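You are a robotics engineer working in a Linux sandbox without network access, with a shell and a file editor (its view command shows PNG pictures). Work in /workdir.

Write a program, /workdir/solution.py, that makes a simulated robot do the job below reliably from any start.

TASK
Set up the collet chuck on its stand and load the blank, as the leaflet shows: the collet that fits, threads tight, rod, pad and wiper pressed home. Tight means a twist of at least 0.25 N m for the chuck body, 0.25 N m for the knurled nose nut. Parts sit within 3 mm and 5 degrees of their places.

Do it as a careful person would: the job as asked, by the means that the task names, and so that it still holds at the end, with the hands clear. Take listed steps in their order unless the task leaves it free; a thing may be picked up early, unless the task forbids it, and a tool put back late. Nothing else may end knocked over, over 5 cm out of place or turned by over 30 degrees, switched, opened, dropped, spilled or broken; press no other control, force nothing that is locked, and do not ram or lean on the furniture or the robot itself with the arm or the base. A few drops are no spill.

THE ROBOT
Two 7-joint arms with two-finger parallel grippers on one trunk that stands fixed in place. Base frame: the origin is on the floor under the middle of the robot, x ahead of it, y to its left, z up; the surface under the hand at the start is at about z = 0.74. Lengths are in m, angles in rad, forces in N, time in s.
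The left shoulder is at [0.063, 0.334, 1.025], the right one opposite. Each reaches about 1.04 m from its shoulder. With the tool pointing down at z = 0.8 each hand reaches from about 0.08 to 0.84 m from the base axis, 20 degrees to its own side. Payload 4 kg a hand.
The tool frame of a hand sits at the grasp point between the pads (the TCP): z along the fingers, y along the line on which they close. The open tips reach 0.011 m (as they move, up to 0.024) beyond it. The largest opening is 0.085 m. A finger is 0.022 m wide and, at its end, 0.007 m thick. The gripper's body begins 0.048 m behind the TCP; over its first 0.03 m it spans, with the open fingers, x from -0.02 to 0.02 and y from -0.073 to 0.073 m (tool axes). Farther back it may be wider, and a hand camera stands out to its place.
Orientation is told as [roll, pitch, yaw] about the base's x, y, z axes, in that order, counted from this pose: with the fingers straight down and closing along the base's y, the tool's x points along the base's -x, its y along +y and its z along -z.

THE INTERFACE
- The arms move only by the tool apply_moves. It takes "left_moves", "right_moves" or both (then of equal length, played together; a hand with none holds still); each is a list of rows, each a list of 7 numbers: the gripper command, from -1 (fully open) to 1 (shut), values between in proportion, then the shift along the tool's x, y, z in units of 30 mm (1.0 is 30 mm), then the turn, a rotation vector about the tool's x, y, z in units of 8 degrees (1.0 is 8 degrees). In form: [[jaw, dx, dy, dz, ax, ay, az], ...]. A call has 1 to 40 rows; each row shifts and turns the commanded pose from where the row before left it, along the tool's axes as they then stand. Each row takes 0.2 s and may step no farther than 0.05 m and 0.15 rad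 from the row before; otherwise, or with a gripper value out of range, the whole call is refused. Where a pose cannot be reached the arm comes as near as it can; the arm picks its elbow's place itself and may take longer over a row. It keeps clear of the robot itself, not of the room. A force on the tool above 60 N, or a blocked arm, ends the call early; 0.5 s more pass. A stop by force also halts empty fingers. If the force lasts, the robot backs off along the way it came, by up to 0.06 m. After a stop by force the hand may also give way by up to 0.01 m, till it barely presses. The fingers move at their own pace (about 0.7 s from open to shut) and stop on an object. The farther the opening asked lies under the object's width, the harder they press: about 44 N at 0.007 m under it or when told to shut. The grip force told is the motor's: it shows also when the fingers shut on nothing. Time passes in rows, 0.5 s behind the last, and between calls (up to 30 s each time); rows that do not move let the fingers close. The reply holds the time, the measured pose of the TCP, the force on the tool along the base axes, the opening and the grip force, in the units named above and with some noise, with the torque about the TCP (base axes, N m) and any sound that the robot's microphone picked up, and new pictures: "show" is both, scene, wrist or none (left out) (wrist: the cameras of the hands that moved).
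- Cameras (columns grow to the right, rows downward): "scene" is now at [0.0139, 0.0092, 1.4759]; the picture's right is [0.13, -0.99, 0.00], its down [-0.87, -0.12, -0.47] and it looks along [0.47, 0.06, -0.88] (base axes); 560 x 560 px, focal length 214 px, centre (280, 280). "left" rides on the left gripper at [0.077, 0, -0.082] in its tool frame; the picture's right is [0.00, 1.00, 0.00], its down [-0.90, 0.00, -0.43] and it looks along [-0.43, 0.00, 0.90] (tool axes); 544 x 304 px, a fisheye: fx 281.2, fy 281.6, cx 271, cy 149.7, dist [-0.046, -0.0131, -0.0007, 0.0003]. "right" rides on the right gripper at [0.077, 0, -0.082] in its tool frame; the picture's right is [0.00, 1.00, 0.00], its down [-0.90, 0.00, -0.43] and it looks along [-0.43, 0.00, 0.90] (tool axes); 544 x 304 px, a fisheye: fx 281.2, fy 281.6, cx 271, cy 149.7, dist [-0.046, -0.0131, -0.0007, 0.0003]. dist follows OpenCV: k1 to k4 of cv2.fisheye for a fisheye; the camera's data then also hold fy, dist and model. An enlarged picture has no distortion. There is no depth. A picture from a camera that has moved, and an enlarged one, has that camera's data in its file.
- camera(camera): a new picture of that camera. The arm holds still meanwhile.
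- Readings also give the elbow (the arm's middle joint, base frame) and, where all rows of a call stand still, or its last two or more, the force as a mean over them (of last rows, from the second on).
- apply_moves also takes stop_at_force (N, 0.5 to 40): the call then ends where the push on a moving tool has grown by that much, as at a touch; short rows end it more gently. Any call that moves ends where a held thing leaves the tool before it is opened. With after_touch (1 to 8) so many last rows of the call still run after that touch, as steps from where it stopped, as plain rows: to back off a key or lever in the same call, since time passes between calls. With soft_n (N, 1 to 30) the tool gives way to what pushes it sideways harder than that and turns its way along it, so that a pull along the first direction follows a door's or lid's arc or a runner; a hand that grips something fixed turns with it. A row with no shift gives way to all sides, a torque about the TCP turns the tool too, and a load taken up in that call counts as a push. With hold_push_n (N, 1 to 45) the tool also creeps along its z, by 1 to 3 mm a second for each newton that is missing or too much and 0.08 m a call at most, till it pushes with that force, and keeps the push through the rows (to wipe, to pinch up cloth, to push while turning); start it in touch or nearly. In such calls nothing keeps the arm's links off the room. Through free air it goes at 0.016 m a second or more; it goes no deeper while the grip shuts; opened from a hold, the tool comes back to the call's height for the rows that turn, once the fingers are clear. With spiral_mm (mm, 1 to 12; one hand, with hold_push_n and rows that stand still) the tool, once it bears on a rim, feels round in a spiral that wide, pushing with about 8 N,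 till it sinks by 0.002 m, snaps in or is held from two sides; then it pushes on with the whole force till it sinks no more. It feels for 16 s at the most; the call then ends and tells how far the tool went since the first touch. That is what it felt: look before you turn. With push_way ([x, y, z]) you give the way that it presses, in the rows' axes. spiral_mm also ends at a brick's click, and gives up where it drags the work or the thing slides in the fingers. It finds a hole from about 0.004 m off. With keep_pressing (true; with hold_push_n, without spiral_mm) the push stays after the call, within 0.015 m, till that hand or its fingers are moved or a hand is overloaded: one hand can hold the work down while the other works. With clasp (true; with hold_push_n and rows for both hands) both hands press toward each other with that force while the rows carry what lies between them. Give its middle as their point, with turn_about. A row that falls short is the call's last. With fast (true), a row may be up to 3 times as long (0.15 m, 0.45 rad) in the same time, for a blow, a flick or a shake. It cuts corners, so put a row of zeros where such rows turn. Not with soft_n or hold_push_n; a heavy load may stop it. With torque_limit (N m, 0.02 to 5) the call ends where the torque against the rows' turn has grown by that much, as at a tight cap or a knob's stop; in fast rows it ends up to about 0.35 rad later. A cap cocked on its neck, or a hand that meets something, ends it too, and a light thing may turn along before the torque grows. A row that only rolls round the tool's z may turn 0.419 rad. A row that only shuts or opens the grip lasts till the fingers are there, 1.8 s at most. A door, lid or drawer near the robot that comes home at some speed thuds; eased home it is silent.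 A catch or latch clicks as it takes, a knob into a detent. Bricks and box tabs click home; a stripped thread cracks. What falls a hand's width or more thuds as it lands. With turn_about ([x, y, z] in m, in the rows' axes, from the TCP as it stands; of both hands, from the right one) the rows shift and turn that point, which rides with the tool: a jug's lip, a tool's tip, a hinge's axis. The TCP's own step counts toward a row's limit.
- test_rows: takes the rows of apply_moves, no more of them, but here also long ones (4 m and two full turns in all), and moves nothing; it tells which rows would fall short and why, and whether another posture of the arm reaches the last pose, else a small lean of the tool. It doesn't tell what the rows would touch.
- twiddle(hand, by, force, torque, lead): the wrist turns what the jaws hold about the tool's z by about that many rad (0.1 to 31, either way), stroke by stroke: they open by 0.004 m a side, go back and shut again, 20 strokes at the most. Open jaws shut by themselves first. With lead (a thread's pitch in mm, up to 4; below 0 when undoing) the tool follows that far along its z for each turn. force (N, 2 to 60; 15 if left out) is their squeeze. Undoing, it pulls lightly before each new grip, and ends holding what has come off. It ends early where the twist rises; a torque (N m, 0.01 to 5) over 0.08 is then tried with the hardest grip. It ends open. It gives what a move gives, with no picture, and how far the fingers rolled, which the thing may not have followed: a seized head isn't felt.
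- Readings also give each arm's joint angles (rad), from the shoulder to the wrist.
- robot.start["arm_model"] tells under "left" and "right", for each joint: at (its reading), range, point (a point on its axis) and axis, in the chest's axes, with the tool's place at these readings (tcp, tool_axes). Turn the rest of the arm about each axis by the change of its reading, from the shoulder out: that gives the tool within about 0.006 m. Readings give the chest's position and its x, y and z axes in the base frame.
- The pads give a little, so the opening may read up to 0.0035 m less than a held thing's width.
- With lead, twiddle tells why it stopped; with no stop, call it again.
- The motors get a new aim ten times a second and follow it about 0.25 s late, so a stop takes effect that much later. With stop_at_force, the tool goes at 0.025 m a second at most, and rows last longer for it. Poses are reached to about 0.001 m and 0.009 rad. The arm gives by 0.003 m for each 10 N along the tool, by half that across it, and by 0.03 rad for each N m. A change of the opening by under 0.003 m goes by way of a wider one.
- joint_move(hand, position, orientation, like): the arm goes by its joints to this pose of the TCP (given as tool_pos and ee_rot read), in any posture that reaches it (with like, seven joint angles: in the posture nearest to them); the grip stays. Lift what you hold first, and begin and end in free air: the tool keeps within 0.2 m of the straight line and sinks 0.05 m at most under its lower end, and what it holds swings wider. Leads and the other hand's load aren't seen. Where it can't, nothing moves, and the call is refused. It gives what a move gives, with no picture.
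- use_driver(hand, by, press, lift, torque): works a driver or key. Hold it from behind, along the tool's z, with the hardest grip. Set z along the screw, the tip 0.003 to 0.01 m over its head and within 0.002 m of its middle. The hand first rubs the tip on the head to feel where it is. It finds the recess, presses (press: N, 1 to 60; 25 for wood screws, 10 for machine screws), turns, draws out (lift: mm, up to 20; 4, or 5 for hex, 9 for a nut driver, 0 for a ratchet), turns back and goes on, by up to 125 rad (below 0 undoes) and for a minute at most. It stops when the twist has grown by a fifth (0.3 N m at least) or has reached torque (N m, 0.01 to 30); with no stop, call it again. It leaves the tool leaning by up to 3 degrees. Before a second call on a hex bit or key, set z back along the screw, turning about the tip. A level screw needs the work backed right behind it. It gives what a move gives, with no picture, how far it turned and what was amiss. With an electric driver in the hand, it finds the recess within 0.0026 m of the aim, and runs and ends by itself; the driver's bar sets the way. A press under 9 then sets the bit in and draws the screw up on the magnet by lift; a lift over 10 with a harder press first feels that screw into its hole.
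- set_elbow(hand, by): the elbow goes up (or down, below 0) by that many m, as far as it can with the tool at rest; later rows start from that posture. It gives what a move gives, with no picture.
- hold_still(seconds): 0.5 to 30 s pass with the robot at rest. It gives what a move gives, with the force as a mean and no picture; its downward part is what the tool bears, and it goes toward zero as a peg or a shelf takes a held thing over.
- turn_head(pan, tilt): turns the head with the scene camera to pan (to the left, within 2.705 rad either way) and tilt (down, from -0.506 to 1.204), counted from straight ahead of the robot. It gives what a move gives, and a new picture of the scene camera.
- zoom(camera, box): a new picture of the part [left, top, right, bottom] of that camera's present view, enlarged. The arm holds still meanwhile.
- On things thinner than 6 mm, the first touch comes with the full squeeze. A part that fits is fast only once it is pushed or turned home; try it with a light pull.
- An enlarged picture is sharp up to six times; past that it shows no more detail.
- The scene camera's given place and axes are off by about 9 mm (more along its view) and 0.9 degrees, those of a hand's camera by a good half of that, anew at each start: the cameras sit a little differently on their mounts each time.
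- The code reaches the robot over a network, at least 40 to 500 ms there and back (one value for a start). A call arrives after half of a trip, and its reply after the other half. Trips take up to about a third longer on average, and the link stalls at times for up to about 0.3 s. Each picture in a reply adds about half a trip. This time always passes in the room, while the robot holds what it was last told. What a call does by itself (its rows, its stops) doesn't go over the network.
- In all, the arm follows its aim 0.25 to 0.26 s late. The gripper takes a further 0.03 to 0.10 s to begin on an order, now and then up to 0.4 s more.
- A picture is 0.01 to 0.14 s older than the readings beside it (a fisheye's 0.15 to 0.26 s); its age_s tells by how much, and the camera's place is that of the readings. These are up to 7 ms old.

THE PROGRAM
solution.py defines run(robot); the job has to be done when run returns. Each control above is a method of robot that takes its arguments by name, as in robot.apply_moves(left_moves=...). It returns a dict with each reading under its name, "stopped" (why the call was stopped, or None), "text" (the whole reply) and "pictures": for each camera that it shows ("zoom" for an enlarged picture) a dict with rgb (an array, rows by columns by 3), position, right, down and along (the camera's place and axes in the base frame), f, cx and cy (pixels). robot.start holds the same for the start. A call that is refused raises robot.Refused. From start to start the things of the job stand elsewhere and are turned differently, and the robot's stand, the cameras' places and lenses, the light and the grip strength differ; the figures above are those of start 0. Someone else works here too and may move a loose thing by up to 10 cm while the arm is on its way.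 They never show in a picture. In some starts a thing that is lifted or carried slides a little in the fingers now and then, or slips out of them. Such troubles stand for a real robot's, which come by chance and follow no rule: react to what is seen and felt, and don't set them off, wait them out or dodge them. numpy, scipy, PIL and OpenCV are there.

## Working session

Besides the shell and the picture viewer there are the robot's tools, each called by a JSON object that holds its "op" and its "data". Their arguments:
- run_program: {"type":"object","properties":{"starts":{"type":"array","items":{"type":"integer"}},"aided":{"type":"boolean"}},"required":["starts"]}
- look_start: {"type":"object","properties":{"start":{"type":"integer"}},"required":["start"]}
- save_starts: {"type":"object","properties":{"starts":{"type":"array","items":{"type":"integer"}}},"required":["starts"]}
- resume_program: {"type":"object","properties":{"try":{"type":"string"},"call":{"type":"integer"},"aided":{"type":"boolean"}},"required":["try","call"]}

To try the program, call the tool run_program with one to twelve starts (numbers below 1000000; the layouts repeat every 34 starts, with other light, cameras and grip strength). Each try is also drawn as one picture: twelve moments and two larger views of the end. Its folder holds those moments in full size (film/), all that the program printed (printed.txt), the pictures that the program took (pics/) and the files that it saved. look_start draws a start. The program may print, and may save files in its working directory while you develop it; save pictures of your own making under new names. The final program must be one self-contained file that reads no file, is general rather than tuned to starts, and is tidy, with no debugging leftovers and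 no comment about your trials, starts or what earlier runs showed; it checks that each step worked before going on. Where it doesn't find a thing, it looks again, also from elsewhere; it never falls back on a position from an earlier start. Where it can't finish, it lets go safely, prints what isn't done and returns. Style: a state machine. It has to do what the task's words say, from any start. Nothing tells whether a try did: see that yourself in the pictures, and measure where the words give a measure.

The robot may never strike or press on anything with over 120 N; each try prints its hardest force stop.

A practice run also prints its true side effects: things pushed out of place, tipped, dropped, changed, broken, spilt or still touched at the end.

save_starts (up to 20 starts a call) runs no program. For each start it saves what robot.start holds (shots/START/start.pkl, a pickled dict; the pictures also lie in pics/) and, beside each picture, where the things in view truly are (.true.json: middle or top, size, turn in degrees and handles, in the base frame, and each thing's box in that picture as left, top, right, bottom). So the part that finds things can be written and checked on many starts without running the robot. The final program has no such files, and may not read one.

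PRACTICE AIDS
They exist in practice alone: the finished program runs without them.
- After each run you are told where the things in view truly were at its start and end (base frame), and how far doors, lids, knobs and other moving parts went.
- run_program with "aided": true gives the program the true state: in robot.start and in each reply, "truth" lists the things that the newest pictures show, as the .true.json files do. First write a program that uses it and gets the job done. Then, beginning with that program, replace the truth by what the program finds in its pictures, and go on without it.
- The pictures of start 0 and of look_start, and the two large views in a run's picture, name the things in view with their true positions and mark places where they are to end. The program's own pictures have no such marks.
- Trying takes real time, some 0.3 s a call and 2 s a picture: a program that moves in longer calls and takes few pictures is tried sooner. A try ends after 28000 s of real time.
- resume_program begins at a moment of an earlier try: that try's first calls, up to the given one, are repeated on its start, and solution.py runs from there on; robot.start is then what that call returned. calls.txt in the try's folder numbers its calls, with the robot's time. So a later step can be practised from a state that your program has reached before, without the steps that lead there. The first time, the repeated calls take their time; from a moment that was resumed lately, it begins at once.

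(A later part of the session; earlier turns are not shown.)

{"op": "run_program", "data": {"starts": [35,37,39,42,44,46], "aided": true}}

```text
start 35: the program ran to its end; ended at 108 s after 50 calls; force stops 0; side effects: none; picture: runs/014_start35/film.png
truly, at the start (base frame, m): blue spacer ring middle [0.638, 0.488, 0.745], turned -113.0 degrees; red band collet middle [0.54, 0.084, 0.761], turned 96.0 degrees; slim sleeve blank middle [0.41, 0.048, 0.775], turned 3.0 degrees; bronze thrust ring middle [0.559, 0.591, 0.744], turned 172.0 degrees; stop rod middle [0.635, 0.27, 0.762], turned -114.0 degrees; brass stop pad middle [0.47, 0.291, 0.747], turned 133.0 degrees; chuck body middle [0.512, 0.494, 0.771], turned 54.0 degrees; knurled nose nut middle [0.679, 0.091, 0.758], turned 110.0 degrees; orange wiper ring middle [0.75, -0.141, 0.747], turned 126.0 degrees; green band collet middle [0.56, -0.01, 0.761], turned -90.0 degrees; stop rod holder middle [0.56, 0.33, 0.749], turned -90.0 degrees
truly, at the end (base frame, m): blue spacer ring middle [0.638, 0.488, 0.745], turned -113.0 degrees; red band collet middle [0.539, 0.084, 0.761], turned 96.0 degrees; slim sleeve blank middle [0.41, 0.048, 0.775], turned 3.0 degrees; bronze thrust ring middle [0.559, 0.591, 0.744], turned 172.0 degrees; stop rod middle [0.637, 0.082, 0.75], turned 165.0 degrees; brass stop pad middle [0.47, 0.291, 0.747], turned 133.0 degrees; chuck body middle [0.512, 0.494, 0.771], turned 54.0 degrees; knurled nose nut middle [0.679, 0.091, 0.758], turned 110.0 degrees; orange wiper ring middle [0.75, -0.141, 0.747], turned 126.0 degrees; green band collet middle [0.56, -0.01, 0.761], turned -90.0 degrees; stop rod holder middle [0.56, 0.33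, 0.749], turned -90.0 degrees; chuck leaflet middle [0.877, 0.145, 0.873], turned -91.0 degrees
CRASH

start 37: the program ran to its end; ended at 473 s after 258 calls; force stops 0; side effects: none; picture: runs/014_start37/film.png
truly, at the start (base frame, m): blue spacer ring middle [0.441, 0.039, 0.745], turned -104.0 degrees; red band collet middle [0.714, -0.072, 0.761], turned -3.0 degrees; slim sleeve blank middle [0.755, -0.33, 0.775], turned -42.0 degrees; bronze thrust ring middle [0.579, 0.103, 0.744], turned 177.0 degrees; stop rod middle [0.627, 0.171, 0.762], turned -65.0 degrees; brass stop pad middle [0.726, -0.003, 0.747], turned 77.0 degrees; chuck body middle [0.483, 0.246, 0.771], turned -179.0 degrees; knurled nose nut middle [0.444, -0.054, 0.758], turned 174.0 degrees; orange wiper ring middle [0.485, -0.3, 0.747], turned 70.0 degrees; green band collet middle [0.56, -0.16, 0.761], turned -90.0 degrees; stop rod holder middle [0.56, 0.18, 0.749], turned -90.0 degrees
truly, at the end (base frame, m): 
CRASH

start 39: the program ran to its end; ended at 439 s after 185 calls; force stops 0; side effects: none; picture: runs/014_start39/film.png
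truly, at the start (base frame, m): blue spacer ring middle [0.426, 0.028, 0.745], turned 124.0 degrees; red band collet middle [0.478, -0.074, 0.761], turned -143.0 degrees; slim sleeve blank middle [0.402, -0.097, 0.775], turned 164.0 degrees; bronze thrust ring middle [0.663, 0.184, 0.744], turned 85.0 degrees; stop rod middle [0.621, 0.131, 0.762], turned 121.0 degrees; brass stop pad middle [0.589, 0.009, 0.747], turned -57.0 degrees; chuck body middle [0.668, 0.347, 0.771], turned 19.0 degrees; knurled nose nut middle [0.706, -0.22, 0.758], turned 64.0 degrees; orange wiper ring middle [0.651, -0.39, 0.747], turned 116.0 degrees; stop rod holder middle [0.56, 0.08, 0.749], turned -90.0 degrees; green band collet middle [0.56, -0.26, 0.761], turned -90.0 degrees
truly, at the end (base frame, m): blue spacer ring middle [0.595, -0.089, 0.785], turned 103.0 degrees; red band collet middle [0.478, -0.074, 0.761], turned -143.0 degrees; slim sleeve blank middle [0.402, -0.097, 0.775], turned 164.0 degrees; bronze thrust ring middle [0.663, 0.184, 0.744], turned 85.0 degrees; stop rod middle [0.595, -0.09, 0.81], turned 113.0 degrees; brass stop pad middle [0.595, -0.09, 0.829], turned -61.0 degrees; chuck body middle [0.788, -0.295, 0.767], turned 10.0 degrees; knurled nose nut middle [0.706, -0.22, 0.758], turned 64.0 degrees; orange wiper ring middle [0.651, -0.39, 0.747], turned 116.0 degrees; green band collet middle [0.557, -0.263, 0.761], turned -94.0 degrees; stop rod holder middle [0.56, 0.08, 0.749], turned -90.0 degrees; chuck leaflet middle [0.884, -0.1, 0.873], turned -83.0 degrees; tee-handle hex key middle [0.59, 0.815, 0.795], turned 0.0 degrees; key holder middle [0.59, 0.815, 0.762], turned -90.0 degrees
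PICK: the brass stop pad is not where it was
CRASH

start 42: the program ran to its end; ended at 92 s after 51 calls; force stops 0; side effects: none; picture: runs/014_start42/film.png
truly, at the start (base frame, m): blue spacer ring middle [0.769, 0.196, 0.745], turned 176.0 degrees; red band collet middle [0.727, -0.163, 0.761], turned 131.0 degrees; slim sleeve blank middle [0.715, -0.232, 0.775], turned 71.0 degrees; bronze thrust ring middle [0.632, 0.214, 0.744], turned 148.0 degrees; stop rod middle [0.611, 0.022, 0.762], turned -114.0 degrees; brass stop pad middle [0.609, 0.295, 0.747], turned -36.0 degrees; chuck body middle [0.718, 0.314, 0.771], turned 138.0 degrees; knurled nose nut middle [0.428, -0.046, 0.758], turned -39.0 degrees; orange wiper ring middle [0.599, -0.281, 0.747], turned 75.0 degrees; green band collet middle [0.61, -0.21, 0.761], turned -90.0 degrees; stop rod holder middle [0.61, 0.13, 0.749], turned -90.0 degrees
truly, at the end (base frame, m): blue spacer ring middle [0.769, 0.196, 0.745], turned 176.0 degrees; red band collet middle [0.727, -0.163, 0.761], turned 131.0 degrees; slim sleeve blank middle [0.715, -0.232, 0.775], turned 71.0 degrees; bronze thrust ring middle [0.632, 0.214, 0.744], turned 148.0 degrees; stop rod middle [0.712, -0.089, 0.75], turned -126.0 degrees; brass stop pad middle [0.609, 0.295, 0.747], turned -36.0 degrees; chuck body middle [0.718, 0.314, 0.771], turned 138.0 degrees; knurled nose nut middle [0.428, -0.046, 0.758], turned -39.0 degrees; orange wiper ring middle [0.599, -0.281, 0.747], turned 75.0 degrees; green band collet middle [0.61, -0.21, 0.761], turned -90.0 degrees; stop rod holder middle [0.61, 0.13, 0.749], turned -90.0 degrees; chuck leaflet middle [0.93, -0.057, 0.873], turned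 -88.0 degrees
CRASH

start 44: the program ran to its end; ended at 122 s after 54 calls; force stops 0; side effects: none; picture: runs/014_start44/film.png
truly, at the start (base frame, m): blue spacer ring middle [0.416, 0.03, 0.745], turned 21.0 degrees; red band collet middle [0.546, -0.425, 0.761], turned 110.0 degrees; slim sleeve blank middle [0.589, -0.32, 0.775], turned 122.0 degrees; bronze thrust ring middle [0.434, 0.344, 0.744], turned -114.0 degrees; stop rod middle [0.702, 0.104, 0.762], turned 138.0 degrees; brass stop pad middle [0.417, -0.058, 0.747], turned 9.0 degrees; chuck body middle [0.536, -0.133, 0.771], turned -26.0 degrees; knurled nose nut middle [0.683, -0.086, 0.758], turned -14.0 degrees; orange wiper ring middle [0.641, -0.247, 0.747], turned 141.0 degrees; stop rod holder middle [0.56, 0.13, 0.749], turned -90.0 degrees; green band collet middle [0.56, -0.21, 0.761], turned -90.0 degrees
truly, at the end (base frame, m): blue spacer ring middle [0.416, 0.03, 0.745], turned 21.0 degrees; red band collet middle [0.546, -0.425, 0.761], turned 110.0 degrees; slim sleeve blank middle [0.589, -0.32, 0.775], turned 122.0 degrees; bronze thrust ring middle [0.434, 0.344, 0.744], turned -114.0 degrees; stop rod middle [0.52, -0.011, 0.75], turned 31.0 degrees; brass stop pad middle [0.417, -0.058, 0.747], turned 9.0 degrees; chuck body middle [0.536, -0.133, 0.771], turned -26.0 degrees; knurled nose nut middle [0.683, -0.086, 0.758], turned -14.0 degrees; orange wiper ring middle [0.641, -0.247, 0.747], turned 141.0 degrees; green band collet middle [0.56, -0.21, 0.761], turned -90.0 degrees; stop rod holder middle [0.56, 0.13, 0.749], turned -90.0 degrees; chuck leaflet middle [0.849, -0.04, 0.873], turned -90.0 degrees
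ALIGN: the left hand did not arrive: stopped in row 19 (left hand): the held thing left the tool; the commanded pose is now the measured one
CRASH

start 46: the program ran to its end; ended at 103 s after 49 calls; force stops 0; side effects: none; picture: runs/014_start46/film.png
truly, at the start (base frame, m): blue spacer ring middle [0.654, 0.234, 0.745], turned 76.0 degrees; red band collet middle [0.558, -0.269, 0.761], turned -132.0 degrees; slim sleeve blank middle [0.67, -0.335, 0.775], turned -129.0 degrees; bronze thrust ring middle [0.72, 0.371, 0.744], turned -135.0 degrees; stop rod middle [0.526, 0.04, 0.762], turned -98.0 degrees; brass stop pad middle [0.522, 0.098, 0.747], turned 135.0 degrees; chuck body middle [0.801, 0.304, 0.771], turned -160.0 degrees; knurled nose nut middle [0.644, -0.111, 0.758], turned 20.0 degrees; orange wiper ring middle [0.442, -0.022, 0.747], turned 60.0 degrees; green band collet middle [0.56, -0.16, 0.761], turned -90.0 degrees; stop rod holder middle [0.56, 0.18, 0.749], turned -90.0 degrees; chuck leaflet middle [0.839, -0.006, 0.873], turned -82.0 degrees
truly, at the end (base frame, m): blue spacer ring middle [0.654, 0.234, 0.745], turned 76.0 degrees; red band collet middle [0.558, -0.269, 0.761], turned -132.0 degrees; slim sleeve blank middle [0.67, -0.335, 0.775], turned -129.0 degrees; bronze thrust ring middle [0.72, 0.371, 0.744], turned -135.0 degrees; stop rod middle [0.455, 0.068, 0.75], turned -115.0 degrees; brass stop pad middle [0.522, 0.098, 0.747], turned 135.0 degrees; chuck body middle [0.801, 0.304, 0.771], turned -160.0 degrees; knurled nose nut middle [0.644, -0.111, 0.758], turned 20.0 degrees; orange wiper ring middle [0.442, -0.022, 0.747], turned 60.0 degrees; green band collet middle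 [0.56, -0.16, 0.761], turned -90.0 degrees; stop rod holder middle [0.56, 0.18, 0.749], turned -90.0 degrees; chuck leaflet middle [0.839, -0.006, 0.873], turned -82.0 degrees
CRASH
```

```bash
cd /workdir && for s in 35 37 39 42 44 46; do echo "=== $s"; tail -n 22 runs/014_start$s/log.txt | cut -c1-220; done
```

```text
=== 35
  #44 101.2 l apply5 p [598.1 169.5 183. ] spin 2.4 lean 0.052 F [-0.3  0.8  0. ] w 41.5
== SEARCH stop rod (call 44) cpu 23
  #45 102.8 l apply4 p [595.8 158.6 158.1] spin 2.4 lean 0.002 F [-1.2 -0.7  0.1] w 84.8
  #48 107.7 l apply16 p [594.6 159.2 159.8] spin 4.2 lean 0.006 F [-0.6  0.2  0.3] w 84.8 J [ 0.3  0.7 -0.   1.3  0.   1.1  1. ]
CRASH Traceback (most recent call last):
  File "solution.py", line 1642, in run
    try: job.run()
         ~~~~~~~^^
  File "solution.py", line 1083, in run
    state = getattr(self, state.name.lower())()
  File "solution.py", line 1619, in g
    try: r=f(self)
           ~^^^^^^
  File "solution.py", line 1156, in search
    match = self.examine(place)
  File "solution.py", line 1664, in examine
    return ex(self,place)
  File "solution.py", line 1638, in examine
    for e in EV[-4:]: e.update(place=place,seats={s.name:v for s,v in job.bench.seats.items()},result=(m.score,m.pose.foot,m.pose.axis))
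                                                                                                               ^^^^^^^^^^^
AttributeError: 'NoneType' object has no attribute 'foot'

=== 37
== SEARCH chuck body (call 250) cpu 93
  #251 460.3 l apply4 p [567.6  68.6 178.8] spin 3.7 lean 0.003 F [-0.3 -0.7 -0.4] w 84.3
  #253 467.9 l apply5 p [595.3  11.3 183. ] spin 3.7 lean 0.004 F [0.1 0.8 0.1] w 84.3
  #256 472.7 l apply16 p [594.   11.9 184.4] spin 1.9 lean 0.004 F [ 0.4 -0.7  0.3] w 84.3 J [ 0.4  0.9 -0.4  0.9  0.3  1.4 -1.4]
CRASH Traceback (most recent call last):
  File "solution.py", line 1642, in run
    try: job.run()
         ~~~~~~~^^
  File "solution.py", line 1083, in run
    state = getattr(self, state.name.lower())()
  File "solution.py", line 1619, in g
    try: r=f(self)
           ~^^^^^^
  File "solution.py", line 1156, in search
    match = self.examine(place)
  File "solution.py", line 1664, in examine
    return ex(self,place)
  File "solution.py", line 1638, in examine
    for e in EV[-4:]: e.update(place=place,seats={s.name:v for s,v in job.bench.seats.items()},result=(m.score,m.pose.foot,m.pose.axis))
                                                                                                               ^^^^^^^^^^^
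AttributeError: 'NoneType' object has no attribute 'foot'

=== 39
== SEARCH chuck body (call 178) cpu 84
  #179 425.1 l apply27 p [333.4 580.6 302.5] spin 2.1 lean 0.005 F [ 0.2  0.1 -0.7] w 84.2 J [-0.   0.2  0.9  1.7 -0.2  1.3 -0.9]
  #180 430.9 r apply23 p [593.5 -90.6 181.1] spin 3.2 lean 0.008 F [ 0.1  0.9 -0.2] w 85.2 J [ 0.5  0.8  0.1  1.1 -0.   1.2 -0. ]
  #183 436.8 r apply16 p [596.3 -90.5 183.3] spin 1.4 lean 0.004 F [ 0.   0.  -0.6] w 85.2 J [ 0.2  0.8 -0.4  1.1  0.3  1.3  1.6]
CRASH Traceback (most recent call last):
  File "solution.py", line 1642, in run
    try: job.run()
         ~~~~~~~^^
  File "solution.py", line 1083, in run
    state = getattr(self, state.name.lower())()
  File "solution.py", line 1619, in g
    try: r=f(self)
           ~^^^^^^
  File "solution.py", line 1156, in search
    match = self.examine(place)
  File "solution.py", line 1664, in examine
    return ex(self,place)
  File "solution.py", line 1638, in examine
    for e in EV[-4:]: e.update(place=place,seats={s.name:v for s,v in job.bench.seats.items()},result=(m.score,m.pose.foot,m.pose.axis))
                                                                                                               ^^^^^^^^^^^
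AttributeError: 'NoneType' object has no attribute 'foot'

=== 42
  #45 86.3 r apply5 p [642.8 -36.5 181.6] spin 4.1 lean 0.036 F [ 0.6  0.1 -0.1] w 42.5
== SEARCH stop rod (call 45) cpu 23
  #46 87.7 r apply4 p [644.5 -39.6 158.4] spin 4.1 lean 0.004 F [ 0.5  0.1 -0.4] w 84.9
  #49 91.9 r apply16 p [645.5 -40.3 157.9] spin 2.3 lean 0.003 F [-0.3  0.2 -0.8] w 84.9 J [ 0.4  1.  -0.1  0.8  0.1  1.4  0.9]
CRASH Traceback (most recent call last):
  File "solution.py", line 1642, in run
    try: job.run()
         ~~~~~~~^^
  File "solution.py", line 1083, in run
    state = getattr(self, state.name.lower())()
  File "solution.py", line 1619, in g
    try: r=f(self)
           ~^^^^^^
  File "solution.py", line 1156, in search
    match = self.examine(place)
  File "solution.py", line 1664, in examine
    return ex(self,place)
  File "solution.py", line 1638, in examine
    for e in EV[-4:]: e.update(place=place,seats={s.name:v for s,v in job.bench.seats.items()},result=(m.score,m.pose.foot,m.pose.axis))
                                                                                                               ^^^^^^^^^^^
AttributeError: 'NoneType' object has no attribute 'foot'

=== 44
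  #48 113.7 l apply5 p [608.7 -17.7 182. ] spin 2.3 lean 0.071 F [ 0.1  0.6 -0.1] w 27.6
== SEARCH stop rod (call 48) cpu 22
  #49 115.5 l apply5 p [594.9 -38.3 157.7] spin 2.3 lean 0.005 F [0.3 0.1 0. ] w 85.6
  #52 120.7 l apply16 p [596.1 -42.  160.1] spin 4.1 lean 0.004 F [0.1 0.  0.8] w 85.6 J [ 0.6  1.  -0.1  0.8  0.1  1.4  0.9]
CRASH Traceback (most recent call last):
  File "solution.py", line 1642, in run
    try: job.run()
         ~~~~~~~^^
  File "solution.py", line 1083, in run
    state = getattr(self, state.name.lower())()
  File "solution.py", line 1619, in g
    try: r=f(self)
           ~^^^^^^
  File "solution.py", line 1156, in search
    match = self.examine(place)
  File "solution.py", line 1664, in examine
    return ex(self,place)
  File "solution.py", line 1638, in examine
    for e in EV[-4:]: e.update(place=place,seats={s.name:v for s,v in job.bench.seats.items()},result=(m.score,m.pose.foot,m.pose.axis))
                                                                                                               ^^^^^^^^^^^
AttributeError: 'NoneType' object has no attribute 'foot'

=== 46
  #43 94.8 r apply5 p [569.6  21.6 182.8] spin 4.0 lean 0.014 F [ 0.  -0.1  0.5] w 42.3
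== SEARCH stop rod (call 43) cpu 24
  #44 96.7 r apply5 p [594.4  10.3 158.3] spin 4.0 lean 0.005 F [0.3 0.1 0.1] w 85.5
  #47 101.7 r apply16 p [595.   10.1 159.9] spin 2.2 lean 0.004 F [ 0.9  0.1 -0.7] w 85.5 J [ 0.5  0.9 -0.1  0.9  0.1  1.3  0.9]
CRASH Traceback (most recent call last):
  File "solution.py", line 1642, in run
    try: job.run()
         ~~~~~~~^^
  File "solution.py", line 1083, in run
    state = getattr(self, state.name.lower())()
  File "solution.py", line 1619, in g
    try: r=f(self)
           ~^^^^^^
  File "solution.py", line 1156, in search
    match = self.examine(place)
  File "solution.py", line 1664, in examine
    return ex(self,place)
  File "solution.py", line 1638, in examine
    for e in EV[-4:]: e.update(place=place,seats={s.name:v for s,v in job.bench.seats.items()},result=(m.score,m.pose.foot,m.pose.axis))
                                                                                                               ^^^^^^^^^^^
AttributeError: 'NoneType' object has no attribute 'foot'
```

```bash
cd /workdir && cat src/60_job.py
```

```text
# ---------------------------------------------------------------- the leaflet

@dataclass(frozen=True)
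class Step:
    """One picture of the leaflet."""
    solid: Solid
    seat: float  # the height of the part's foot over the bench when it is home
    width: float  # the diameter by which it is gripped
    tips: float  # how far short of its foot the finger tips end
    inverted_tips: float = 2 * MM  # and how far short of its top, when it is upside down
    pressed: bool = False
    pitch: float = 0.0  # of its thread

    THREAD_TURNS = 3

    def has_landed(self, pose):
        """Whether the part is down as far as it goes without being turned or pressed."""
        landing = self.seat + self.THREAD_TURNS * self.pitch + 3 * MM * self.pressed
        return pose.foot[2] - BENCH < landing + 2 * MM

    def grips(self, pose):
        """The tool axes that hold the part across its diameter, and by its ends where it lies on its side."""
        if abs(pose.axis[2]) > 0.6:
            frame, yaws = rot(swing(UP, pose.axis * np.sign(pose.axis[2]))), np.radians(np.arange(0, 360, 10))
        else:
            frame, yaws = np.eye(3), np.arctan2(pose.axis[1], pose.axis[0]) + np.arange(4) * np.pi / 2
        return [frame @ tool_axes(yaw, lean) for yaw, lean in product(yaws, np.arange(-10, 11) * 0.1)]

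    def grip_width(self, held):
        return self.solid.height if by_the_ends(held) else self.width

    def grip_position(self, pose, axes):
        """Where a tool with these axes has the part's axis cross the leading corner of its pads, above the bench."""
        across, _, along = axes.T
        held = pose.into(pose.foot, axes)
        if by_the_ends(held):
            end, onward = self.solid.middle(pose) + (self.solid.radius - 2 * MM) * along, along
        elif along @ pose.axis < 0.3:
            end, onward = pose.along(self.tips), -pose.axis
        else:
            end, onward = pose.along(self.solid.height - self.inverted_tips), pose.axis
        sine, cosine = across @ onward, along @ onward
        tip = end - 7 * MM * sine / max(cosine, abs(sine)) * across + 5 * MM * abs(sine) * along
        tip -= ((tip - end) @ onward + Arm.FINGER_HALF_WIDTH * abs(sine)) * onward
        sunk = max(0, BENCH + 1.5 * MM + Arm.FINGER_HALF_WIDTH * abs(across[2]) - tip[2])
        return tip + sunk * UP + min(sunk, 3 * MM) * at_height(onward, 0) - tip_reach(self.grip_width(held)) * along

    def laying(self, held):
        """The most upright way to lay down the part so held: its tilt, the tool's lean and the TCP's place."""
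        slant = np.arctan2(held.axis[0], -held.axis[2])
        ways = [(tilt, slant - np.copysign(tilt, slant)) for tilt in self.solid.rests]
        for tilt, lean in [(self.solid.rests[1], 0.0)] if by_the_ends(held) else ways:
            axes = tool_axes(0, lean)
            position = (BENCH + self.solid.rest_height(tilt)) * UP - axes @ self.solid.middle(held)
            if abs(lean) < 1.1 and headroom(Arm.hull(self.width)[2:], position, axes) > 8 * MM:
                return tilt, lean, position
        return None


def by_the_ends(held):
    """Whether a part with this pose in the tool's frame has its axis on the line on which the fingers close."""
    return abs(held.axis[1]) > 0.5


STEPS = (
    Step(ROD, 48 * MM, 12 * MM, 24.5 * MM, pressed=True),
    Step(PAD, 82 * MM, 21 * MM, 2.5 * MM, pressed=True),
    Step(SPACER, 40 * MM, 56 * MM, 2 * MM),
    Step(BODY, 50 * MM, 54 * MM, 22 * MM, 22 * MM, pitch=3.5 * MM),
    Step(RED_COLLET, 88 * MM, 43 * MM, 26 * MM, 4 * MM),
    Step(BLANK, 96 * MM, 25 * MM, 40 * MM, pressed=True),
    Step(THRUST_RING, 124 * MM, 43 * MM, 2 * MM),
    Step(NUT, 103.5 * MM, 58 * MM, 8 * MM, 6 * MM, pitch=1.5 * MM),
    Step(WIPER, 133.5 * MM, 42 * MM, 7 * MM, pressed=True),
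)


# ---------------------------------------------------------------- the job

@dataclass(order=True)
class Grasp:
    cost: float
    arm: Arm = field(compare=False)
    part: Pose = field(compare=False)
    axes: np.ndarray = field(compare=False)
    width: float = field(compare=False)


class State(Enum):
    SURVEY = auto()
    CALIBRATE = auto()
    NEXT_STEP = auto()
    LOCATE = auto()
    SEARCH = auto()
    PICK = auto()
    INSPECT = auto()
    SET_DOWN = auto()
    ALIGN = auto()
    INSERT = auto()
    PRESS = auto()
    SCREW = auto()
    VERIFY = auto()
    RECOVER = auto()
    WITHDRAW = auto()
    DONE = auto()


class Job:
    """The state machine. Each state is the method of the same name, and returns the next state."""

    MOST_TROUBLES, MOST_STATES = 8, 80  # for one step
    RISE = 50 * MM  # this far above a grip, the finger tips are clear of the part
    PLAY = 16 * MM  # how much wider than a part the fingers open
    MARGIN = 20 * MM  # how far a travelling hand and its load stay from everything
    TIGHT = 0.5  # N m, twice what is asked

    def __init__(self, robot):
        self.link = Link(robot)
        self.arms = [Arm(self.link, side) for side in ("left", "right")]
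        self.bench = Bench()
        self.scene_axes, self.scene_error = np.eye(3), np.zeros(6)
        self.step = None
        self.held = None  # the pose of the part in the tool's frame
        self.last_seen = None  # where the part was when it was last seen or felt
        self.aim = None  # the stand's axis, as seen past the part in the hand
        self.fastened = False
        self.states = self.troubles = self.troubles_with_grip = 0

    def run(self):
        state = State.SURVEY
        while state is not State.DONE:
            self.states += 1
            if self.states > self.MOST_STATES or self.troubles > self.MOST_TROUBLES:
                state = State.WITHDRAW
            try:
                state = getattr(self, state.name.lower())()
            except Trouble as trouble:
                print(f"{state.name}: {trouble}")
                self.troubles += 1
                state = State.DONE if state is State.WITHDRAW else State.RECOVER
        missing = [step.solid.name for step in STEPS if step.solid not in self.bench.seats]
        print(f"Not done: {', '.join(missing)}." if missing else "The chuck is set up and the blank is loaded.")

    # States

    def survey(self):
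        """Finds the stand, the loose things and the wall with the head camera."""
        for arm in self.arms:
            arm.park()
        views = self.scene_views(pan=0.15 * (-1) ** self.troubles * min(self.troubles, 2))
        stand = max((match for view in views for match in view.search(STAND)), default=None)
        if not stand or stand.score < SEEN:
            raise Trouble("the stand is not in sight")
        self.bench.stand = stand.pose
        self.bench.observe(views)
        self.bench.find_wall(views)
        self.scene_axes = views[0].axes
        return State.CALIBRATE

    def calibrate(self):
        """Shows the stand to each hand camera from several sides, which tells how the camera is mounted."""
        middle = self.bench.stand.along(40 * MM)
        for arm in sorted(self.arms, key=lambda arm: -length(middle - arm.shoulder)):
            self.use(arm)
            views, poses = [], []
            mirrored = arm.spin > np.pi
            for spin, distance, lean in ((0.8, 0.18, 0), (1.2, 0.11, 0.3), (2.4, 0.1, 0), (3.9, 0.1, 0)):
                self.travel(*arm.view_pose(middle, distance, 2 * np.pi - spin if mirrored else spin, lean))
                view = arm.picture(middle, 0.085)
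                match = max(view.search(STAND), default=None)
                if match:
                    match = view.fit(STAND, view.settle(STAND, match.pose).pose, 6 * MM * np.eye(3), 0.01 * LEVEL)
                if not match or match.score < SEEN:
                    raise Trouble(f"the {arm.side} camera does not show the stand")
                views.append(view)
                poses.append(match.pose)
                middle = at_height(match.pose.foot, middle[2])
            arm.mount_error, arm.stand = calibrate(views, poses)
        shift = self.arm.stand.foot - self.bench.stand.foot
        self.scene_error[:3] += shift @ self.scene_axes
        self.bench.shift(shift)
        return State.NEXT_STEP

    def next_step(self):
        self.step = next((step for step in STEPS if step.solid not in self.bench.seats), None)
        self.states = self.troubles = 0
        self.fastened = False
        return State.LOCATE if self.step else State.WITHDRAW

    def locate(self):
        """Looks from above at the part, where it should stand, and at its neighbours."""
        solid = self.step.solid
        self.last_seen = solid.middle(self.bench.loose.get(solid, self.bench.stand))
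        if solid not in self.bench.loose or self.bench.loose[solid].tilt > 0.1:
            return State.SEARCH
        grasp = self.plan_grasp()
        self.use(grasp.arm)
        view = self.look_at(self.last_seen, self.arm.spin_at(self.last_seen, grasp.axes), 0.15, 0.2)
        return State.PICK if solid in self.bench.observe([view]) else State.SEARCH

    def search(self):
        """Examines one likely place after another till the part is found, however it lies."""
        solid, visited = self.step.solid, []
        self.bench.loose.pop(solid, None)
        self.bench.lost = solid
        for place in self.leads():
            if all(apart(place, other) > 20 * MM for other in visited):
                visited.append(place)
                match = self.examine(place)
                if match.score > SEEN:
                    pose = self.bench.loose[solid] = solid.righted(match.pose)
                    self.bench.lost, self.last_seen = None, solid.middle(pose)
                    return State.VERIFY if self.engaged(pose) else State.PICK
        print(f"SEARCH: the {solid.name} is not to be found")
        return State.WITHDRAW

    def pick(self):
        """Grasps the part, looking again from just above it and before the fingers shut."""
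        step, grasp = self.step, self.plan_grasp()
        self.use(grasp.arm)
        arm, pose, axes = self.arm, grasp.part, grasp.axes
        arm.opening = min(grasp.width + self.PLAY, Arm.MAX_OPENING)
        self.travel(step.grip_position(pose, axes) + self.RISE * UP, axes)
        for rise, go in ((10 * MM, arm.move), (0, arm.steer)):
            seen = self.look_again(pose)
            pose, axes = seen, rot(swing(pose.axis, seen.axis)) @ axes
            go(step.grip_position(pose, axes) + rise * UP, axes)
        arm.grip(0)
        if abs(arm.read("width") - grasp.width + MM) > 3.5 * MM:
            raise Trouble(f"the fingers did not close on the {step.solid.name}")
        self.held = pose.into(arm.position, arm.axes)
        self.fastened, self.troubles_with_grip = False, 0
        del self.bench.loose[step.solid]
        return State.INSPECT

    def inspect(self):
        """Lifts the part and sees whether this hand can put it on as it holds it."""
        step = self.step
        self.lift_clear()
        self.look_at_held()
        slid = self.held.foot[2] - step.tips - tip_reach(step.width)
        secure = -2 * MM < slid < 0.4 * (step.solid.height - step.tips)
        return State.ALIGN if secure and self.held_straight() and self.assembles(self.arm) else State.SET_DOWN

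    def set_down(self):
        """Puts the part on a free spot, as upright as may be, where a hand can take it anew."""
        self.lift_clear()
        position, axes = self.plan_spot()
        self.carry(position + 14 * MM * UP, axes)
        self.arm.lower(26 * MM, 4)
        self.bench.loose[self.step.solid] = self.held.out_of(position, axes)
        self.let_go()
        return State.LOCATE

    def align(self):
        """Carries the part over the stack and centres it there by sight."""
        arm, top = self.arm, self.bench.top
        upright = arm.upright_at(arm.stand.foot, arm.spin)
        self.carry(*self.tool_for(Pose.upright(arm.stand.foot, top + self.MARGIN), upright))
        self.look_at_held()
        if not self.held_straight():
            raise Trouble(f"the {self.step.solid.name} has turned in the fingers")
        self.aim = self.look_at_stand().foot
        arm.steer(*self.tool_for(Pose.upright(self.aim, top + 3 * MM), upright))
        return State.INSERT

    def insert(self):
        """Lowers the part along the stand's axis till it has landed, feeling round where it catches on an edge."""
        arm, step = self.arm, self.step
        self.link.sounds = ""
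        for force, feel_round in ((7, False), (10, False), (10, True), (10, True)):
            if feel_round:
                arm.play([arm.row()] * 3, hold_push_n=10, spiral_mm=3)
            self.lower_held(force)
            if not step.has_landed(self.held_pose()):
                self.look_at_held()
            if step.has_landed(self.held_pose()):
                break
        else:
            raise Trouble(f"the {step.solid.name} does not go down")
        self.bench.loose[step.solid] = Pose(at_height(self.aim, self.held_pose().foot[2]), UP)
        if step.pitch:
            return State.SCREW
        if step.pressed and "snap" not in self.link.sounds:
            arm.lower(16 * MM, 18)
        self.fastened = "snap" in self.link.sounds
        self.let_go()
        return State.VERIFY

    def press(self):
        """Presses on the part's top face with the finger tips, astride of the blank where that stands out."""
        arm, step = self.arm, self.step
        arm.opening = 2 * BLANK.radius + 5 * MM if BLANK in self.bench.seats else 0
        face = BENCH + step.seat + step.solid.height + tip_reach(arm.opening)
        upright = arm.upright_at(arm.stand.foot, arm.spin)
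        self.travel(at_height(arm.stand.foot, face + 35 * MM), upright)
        arm.steer(at_height(arm.stand.foot, face + 23 * MM), upright)
        self.fastened = arm.lower(60 * MM, 25) and abs(arm.position[2] - face) < 3 * MM
        arm.move(arm.position + 30 * MM * UP)
        return State.VERIFY

    def screw(self):
        """Turns the part down its thread till two strokes in a row end at the tightening torque."""
        arm, step = self.arm, self.step
        upright = arm.upright_at(arm.stand.foot, arm.spin)
        grip = step.grip_position(self.bench.loose[step.solid], upright)
        self.held, arm.opening = None, step.width + self.PLAY
        if length(arm.position - grip) > 5 * MM:
            arm.grip(arm.opening)
            self.travel(grip + self.RISE * UP, upright)
            arm.steer(grip, upright)
        stops = 0
        for _ in range(Step.THREAD_TURNS + 4):
            reply = self.link.call("twiddle", hand=arm.side, by=2 * np.pi, force=30, torque=self.TIGHT,
                                   lead=step.pitch / MM)
            stops = stops + 1 if "torque asked" in (reply["stopped"] or "") else 0
            self.fastened = stops == 2
            if self.fastened:
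                break
        self.let_go()
        return State.VERIFY

    def verify(self):
        """Sees whether the part is home."""
< truncated lines 326-371 >
...nge(0, 0.2, 0.02):
            pose = self.arm.view_pose(point, distance + farther, spin)
            if clearance(hull, *pose, obstacles) > self.MARGIN:
                break
        self.travel(*pose)
        return self.arm.picture(point, radius)

    def leads(self):
        """Places where the lost part may be: near where it last was, on the stack, and then all over the bench."""
        def sightings_around(place, spin, count):
            self.use_nearer(place)
            return self.bench.sightings([self.look_at(at_height(place, BENCH), spin, 0.18, 0.2)], count)

        stand = self.arm.stand.foot
        if apart(self.last_seen, stand) < 30 * MM:
            yield stand
        yield from sightings_around(self.last_seen, self.arm.spin, 3)
        if apart(self.last_seen, stand) < 0.15:
            yield stand
        self.rest()
        yield from self.bench.sightings(self.scene_views(), 3)
        grid = lattice((LEVEL[0], 0.2, 0.2), (LEVEL[1], 0.48, 0.24)) + [0.55, 0, 0]
        for number, place in enumerate(sorted(grid, key=lambda place: apart(place, self.last_seen))):
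            yield from sightings_around(place, (2.0, 4.3)[number % 2], 1)

    def examine(self, place):
        """The best match of the part near this place, from two sides."""
        solid = self.step.solid
        self.use_nearer(place)
        arm, low, high = self.arm, 0.0, 15 * MM
        if apart(place, arm.stand.foot) < 10 * MM:
            low, high = self.step.seat - 20 * MM, self.bench.top
        low, high = at_height(place, BENCH + low), at_height(place, BENCH + high + solid.extent)
        middle, first = (low + high) / 2, np.clip(arm.spin, 1.0, 5.3)
        wide_views, close_views = [], []
        for spin in (first, first + np.copysign(1.8, np.pi - first)):
            wide_views.append(self.look_at(middle, spin, 0.1, 0.15))
            close_views.append(arm.picture(middle, solid.extent + 45 * MM))
        for view in wide_views:
            view.disregard(pose.place(thing.shell) for thing, pose in self.bench.loose.items())
        return identify(solid, wide_views, close_views, low, high, self.bench.around(place, arm.stand))

    def look_again(self, pose):
        """The loose part's pose, from a close view of where it was last seen."""
        solid = self.step.solid
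        others = self.bench.around(pose.foot, self.arm.stand, without=solid)
        view = self.arm.picture(solid.middle(pose), solid.extent + 25 * MM)
        match = view.best_match(solid, [pose], level_grid(6 * MM, 0.4 * MM), others)
        match = view.fit(solid, match.pose, *SLIDING, others)
        if match.score < SEEN:
            raise Trouble(f"the {solid.name} is not where it was")
        self.bench.loose[solid], self.last_seen = match.pose, solid.middle(match.pose)
        return match.pose

    def look_at_held(self):
        """Measures how the part sits between the fingers: as it did, or slid, or swung."""
        arm, solid, last = self.arm, self.step.solid, self.held_pose()
        across, closing, along = arm.axes.T
        others = self.bench.stack(arm.stand) if last.foot[2] < BENCH + self.bench.top and self.over_stack(last) else []
        view = arm.picture(solid.middle(last), solid.extent + 25 * MM)
        if not self.gripping():
            raise Trouble(f"the {solid.name} has left the fingers")
        pinch = arm.position + (tip_reach(arm.read("width")) - 5 * MM) * along
        slides = lattice((across, 7 * MM, 0.6 * MM), (closing, 2.5 * MM, 0.5 * MM), (along, 20 * MM, MM))
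        guesses = (([0], lattice((across, 1.2 * MM, 0.4 * MM), (closing, 4 * MM, 0.4 * MM)), 0.0),
                   ([0], slides + 9 * MM * along, 0.0),
                   (np.arange(-6, 7) * 0.08, slides + 9 * MM * along, 0.05))
        best = Match(0.0, last)
        for angles, shifts, swinging in guesses:
            match = view.best_match(solid, [last.turned(closing * angle, pinch) for angle in angles], shifts, others)
            match = view.fit(solid, match.pose, np.array([across, closing, 2 * along]) * MM,
                             np.array([swinging * closing]), others)
            if match.score > best.score + 0.03:
                best = match
        if best.score < 0.8 * SEEN:
            raise Trouble(f"the {solid.name} does not show between the fingers")
        self.held, self.last_seen = best.pose.into(arm.position, arm.axes), solid.middle(best.pose)

    def look_at_stand(self):
        """The stand's pose, seen past the part in the hand."""
        arm = self.arm
        view = arm.picture(arm.stand.along(30 * MM), 0.08)
        others = self.bench.stack(arm.stand)[1:] + [(self.step.solid, self.held_pose())]
        match = view.fit(STAND, arm.stand, np.eye(3) * MM, others=others)
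        return match.pose if match.score > SEEN else arm.stand

    def look_at_stack(self):
        """The best match of the part on the stand's axis."""
        arm, step = self.arm, self.step
        home = Pose.upright(arm.stand.foot, step.seat)
        top = max(self.bench.top, step.seat + step.solid.height)
        arm.opening = Arm.MAX_OPENING
        self.travel(*arm.view_pose(arm.stand.along(top), 45 * MM, arm.spin))
        view = arm.picture(step.solid.middle(home), step.solid.extent + 25 * MM)
        others = self.bench.stack(arm.stand)
        shifts = lattice((UP, 14 * MM, 0.7 * MM), *((way, 1.5 * MM, 0.5 * MM) for way in LEVEL)) + 10 * MM * UP
        match = view.best_match(step.solid, [home], shifts, others)
        return view.fit(step.solid, match.pose, np.diag([0.5, 0.5, 2]) * MM, 0.01 * LEVEL, others)

    # Judging and planning

    def gripping(self):
        return bool(self.held) and self.arm.read("width") > 0.6 * self.step.grip_width(self.held)

    def held_straight(self):
        return self.held.axis[2] < -np.cos(0.06) and abs(self.held.foot[0]) < 3 * MM

    def held_pose(self):
        return self.held.out_of(self.arm.position, self.arm.axes)

    def over_stack(self, pose):
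        return apart(self.step.solid.middle(pose), self.arm.stand.foot) < 20 * MM

    def engaged(self, pose):
        """Whether the part sits squarely on the stack, so that no more than turning or pressing is left."""
        return pose.tilt < 0.06 and apart(pose.foot, self.arm.stand.foot) < 3 * MM and self.step.has_landed(pose)

    def assembles(self, arm):
        """Whether the arm reaches over the stack with the part upright."""
        height = BENCH + self.bench.top + self.MARGIN + self.step.tips + tip_reach(self.step.width)
        return arm.reaches(at_height(arm.stand.foot, height), TOOL_DOWN)

    def tool_for(self, goal, axes):
        """The tool pose, with axes near these, that brings the held part to the goal."""
        axes = rot(swing(axes @ self.held.axis, goal.axis)) @ axes
        return goal.foot - axes @ self.held.foot, axes

    def hull(self):
        """The boxes around the working hand and its load, or around its fingers as they are and as they are told."""
        boxes = Arm.hull(self.arm.read("width"))
        if not self.held:
            return np.concatenate([boxes, Arm.hull(self.arm.opening)[:3]])
        shell = self.held.place(self.step.solid.shell)
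        return np.concatenate([boxes, [np.transpose([shell.min(axis=0), shell.max(axis=0)])]])

    def plan_grasp(self):
        """The grasp with room for the hand that leaves the fewest further moves."""
        step, solid = self.step, self.step.solid
        poses = [self.bench.loose[solid]]
        if solid.reversible and poses[0].tilt > 1:
            poses.append(solid.reversed(poses[0]))
        obstacles = self.bench.obstacles(without=solid)
        obstacles = obstacles[np.linalg.norm(obstacles - poses[0].foot, axis=1) < 0.35]
        grasps = []
        for pose, axes in ((pose, axes) for pose in poses for axes in step.grips(pose)):
            position = step.grip_position(pose, axes)
            above, held = position + self.RISE * UP, pose.into(position, axes)
            arms = [arm for arm in self.arms if arm.reaches(position, axes) and arm.reaches(above, axes)
                    and Arm.SPIN_RANGE[0] < arm.spin_at(position, axes) < Arm.SPIN_RANGE[1]]
            hull = Arm.hull(min(step.grip_width(held) + self.PLAY, Arm.MAX_OPENING))
            laying = arms and headroom(hull[2:], position, axes) > 8 * MM and step.laying(held)
            if not laying:
                continue
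            tilt, slant, _ = laying
            room = min(clearance(hull, place, axes, obstacles) for place in np.linspace(position, above, 3))
            for arm in arms if room > 0 else []:
                spin, direct = arm.spin_at(position, axes), tilt == 0 and abs(slant) < 0.05 and self.assembles(arm)
                further_moves = 3 * (not direct) + 6 * tilt + 3 * by_the_ends(held)
                awkwardness = (3 * max(abs(slant), length(split_axes(axes)[1])) + 2 * arm.stretch(position, axes)
                               + 0.5 * (arm is not self.arm) + 0.1 * abs(spin - arm.spin) + 0.05 * abs(spin - np.pi))
                tightness = max(8 * MM - room, 0) / MM - 20 * room
                grasps.append(Grasp(further_moves + awkwardness + tightness, arm, pose, axes, step.grip_width(held)))
        if not grasps:
            raise Trouble(f"no hand gets at the {solid.name}")
        return min(grasps)

    def plan_spot(self):
        """The tool pose that puts the held part on a free spot, within easy reach of the hand that takes it next."""
        arm, obstacles, hull = self.arm, self.bench.obstacles(), self.hull()
        taker = arm if self.assembles(arm) else min(self.arms, key=lambda each: apart(each.stand.foot, each.shoulder))
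        laying = self.step.laying(self.held)
        if not laying:
            raise Trouble(f"the {self.step.solid.name} cannot be laid down as it is held")
        tilt, lean, offset = laying
        options = []
        for spot in lattice((LEVEL[0], 0.18, 0.03), (LEVEL[1], 0.45, 0.03)) + [0.54, 0, 0]:
            room = np.linalg.norm((obstacles - spot)[:, :2], axis=1).min()
            if room < 0.06 or not taker.reaches(at_height(spot, BENCH + 0.25), TOOL_DOWN):
                continue
            outward = at_height(spot - arm.shoulder, 0)
            for spin in np.linspace(0.8, 5.5, 13):
                yaw = arm.bearing(spot) - spin
                position, axes = spot + rot(UP * yaw) @ offset, tool_axes(yaw, lean)
                if arm.reaches(position, axes) and arm.reaches(position + 0.1 * UP, axes):
                    hard_to_raise = abs(unit(outward) @ axes @ self.held.axis) + 3 * abs(length(outward) - 0.5)
                    cost = (length(position - arm.position) + length(position - arm.stand.foot)
                            + 20 * max(0.11 - room, 0) + 0.1 * abs(spin - arm.spin) + tilt * hard_to_raise)
                    options.append((cost, position, axes))
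        for _, position, axes in sorted(options, key=lambda option: option[0]):
            if clearance(hull, position, axes, obstacles) > 30 * MM:
                return position, axes
        raise Trouble("there is no free spot within reach")

    # Moving

    def use(self, arm):
        """Makes this the working arm; the other one rests."""
        if arm is not self.arm:
            self.rest()
            self.arm = arm

    def use_nearer(self, place):
        self.use(min(self.arms, key=lambda arm: max(apart(place, arm.shoulder), 0.6) - 0.06 * (arm is self.arm)))

    def rest(self):
        if length(self.arm.position - self.arm.rest) > 0.02:
            self.travel(self.arm.rest, self.arm.upright_at(self.arm.rest, self.arm.spin))

    def travel(self, position, axes):
        """Takes the empty hand to the pose: up as far as need be to clear everything, across, and down."""
        arm, step = self.arm, 35 * MM
        heights = self.least_heights(arm.line(position, axes, 15 * MM), self.bench.obstacles())
        height = max(*heights, min(arm.position[2], position[2]))
        line = arm.line(position, axes, step)
        across = [(arm.within_reach(at_height(place, height), turned), turned) for place, turned in line]
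        arm.follow([line[0], *across, line[-1]], step)

    def carry(self, position, axes):
        """Takes the held part to the pose gently and low: round what is in the way, or else over it."""
        arm, step = self.arm, 16 * MM
        line = arm.line(position, axes, 0.8 * step)
        places, turns = map(np.array, zip(*line))
        detours = self.bench.detours(places, self.step.solid.radius + 15 * MM + self.MARGIN)
        places = next((way for way in detours if all(map(arm.reaches, way[1:-1], turns[1:-1]))), places)
        obstacles = np.concatenate([self.bench.obstacles(), self.bench.over_stand()])
        heights = maximum_filter1d(self.least_heights(zip(places, turns), obstacles), 3)
        across = [(arm.within_reach(at_height(place, height), turned), turned)
                  for place, height, turned in zip(places, heights, turns)]
        arm.follow([line[0], *across, line[-1]], step)

    def least_heights(self, poses, obstacles):
        hull = self.hull()
        return [least_height(hull, *pose, obstacles, self.MARGIN) for pose in poses]

    def lift_clear(self):
        """Lifts the held part off the bench, or squares it with the stack and draws it off that."""
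        arm, solid, pose = self.arm, self.step.solid, self.held_pose()
        on_stack = self.over_stack(pose)
        if on_stack and 0.06 < pose.tilt < 0.8:
            highest_on_foot = pose.foot[2] + solid.radius * np.sin(pose.tilt)
            arm.move(*self.tool_for(Pose(at_height(arm.stand.foot, highest_on_foot), UP), arm.axes), step=4 * MM)
        lowest = self.held_pose().place(solid.shell)[:, 2].min()
        rise = BENCH + self.bench.top * on_stack + self.MARGIN - lowest
        if rise > 5 * MM:
            arm.move(arm.within_reach(arm.position + rise * UP, arm.axes), step=10 * MM)

    def lower_held(self, force):
        """Lowers the held part, keeping it on the stand's axis, till it bears with this force."""
        arm, step = self.arm, self.step
        limit = arm.push + force
        for _ in range(20):
            foot = self.held_pose().foot
            free = length(arm.read("contact_force")[:2]) < 3
            touched = arm.lower(8 * MM, max(limit - arm.push, 1), aside=at_height(self.aim - foot, 0) * free)
            if not self.gripping():
                raise Trouble(f"the {step.solid.name} has left the fingers")
            if touched or self.held_pose().foot[2] < BENCH + step.seat - 5 * MM:
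                break

    def let_go(self):
        """Opens the fingers and lifts them clear of the part."""
        arm = self.arm
        self.held = None
        arm.grip(arm.opening or min(max(self.step.width, arm.read("width")) + self.PLAY, Arm.MAX_OPENING))
        arm.move(arm.within_reach(arm.position + self.RISE * UP, arm.axes))


def run(robot):
    Job(robot).run()
```

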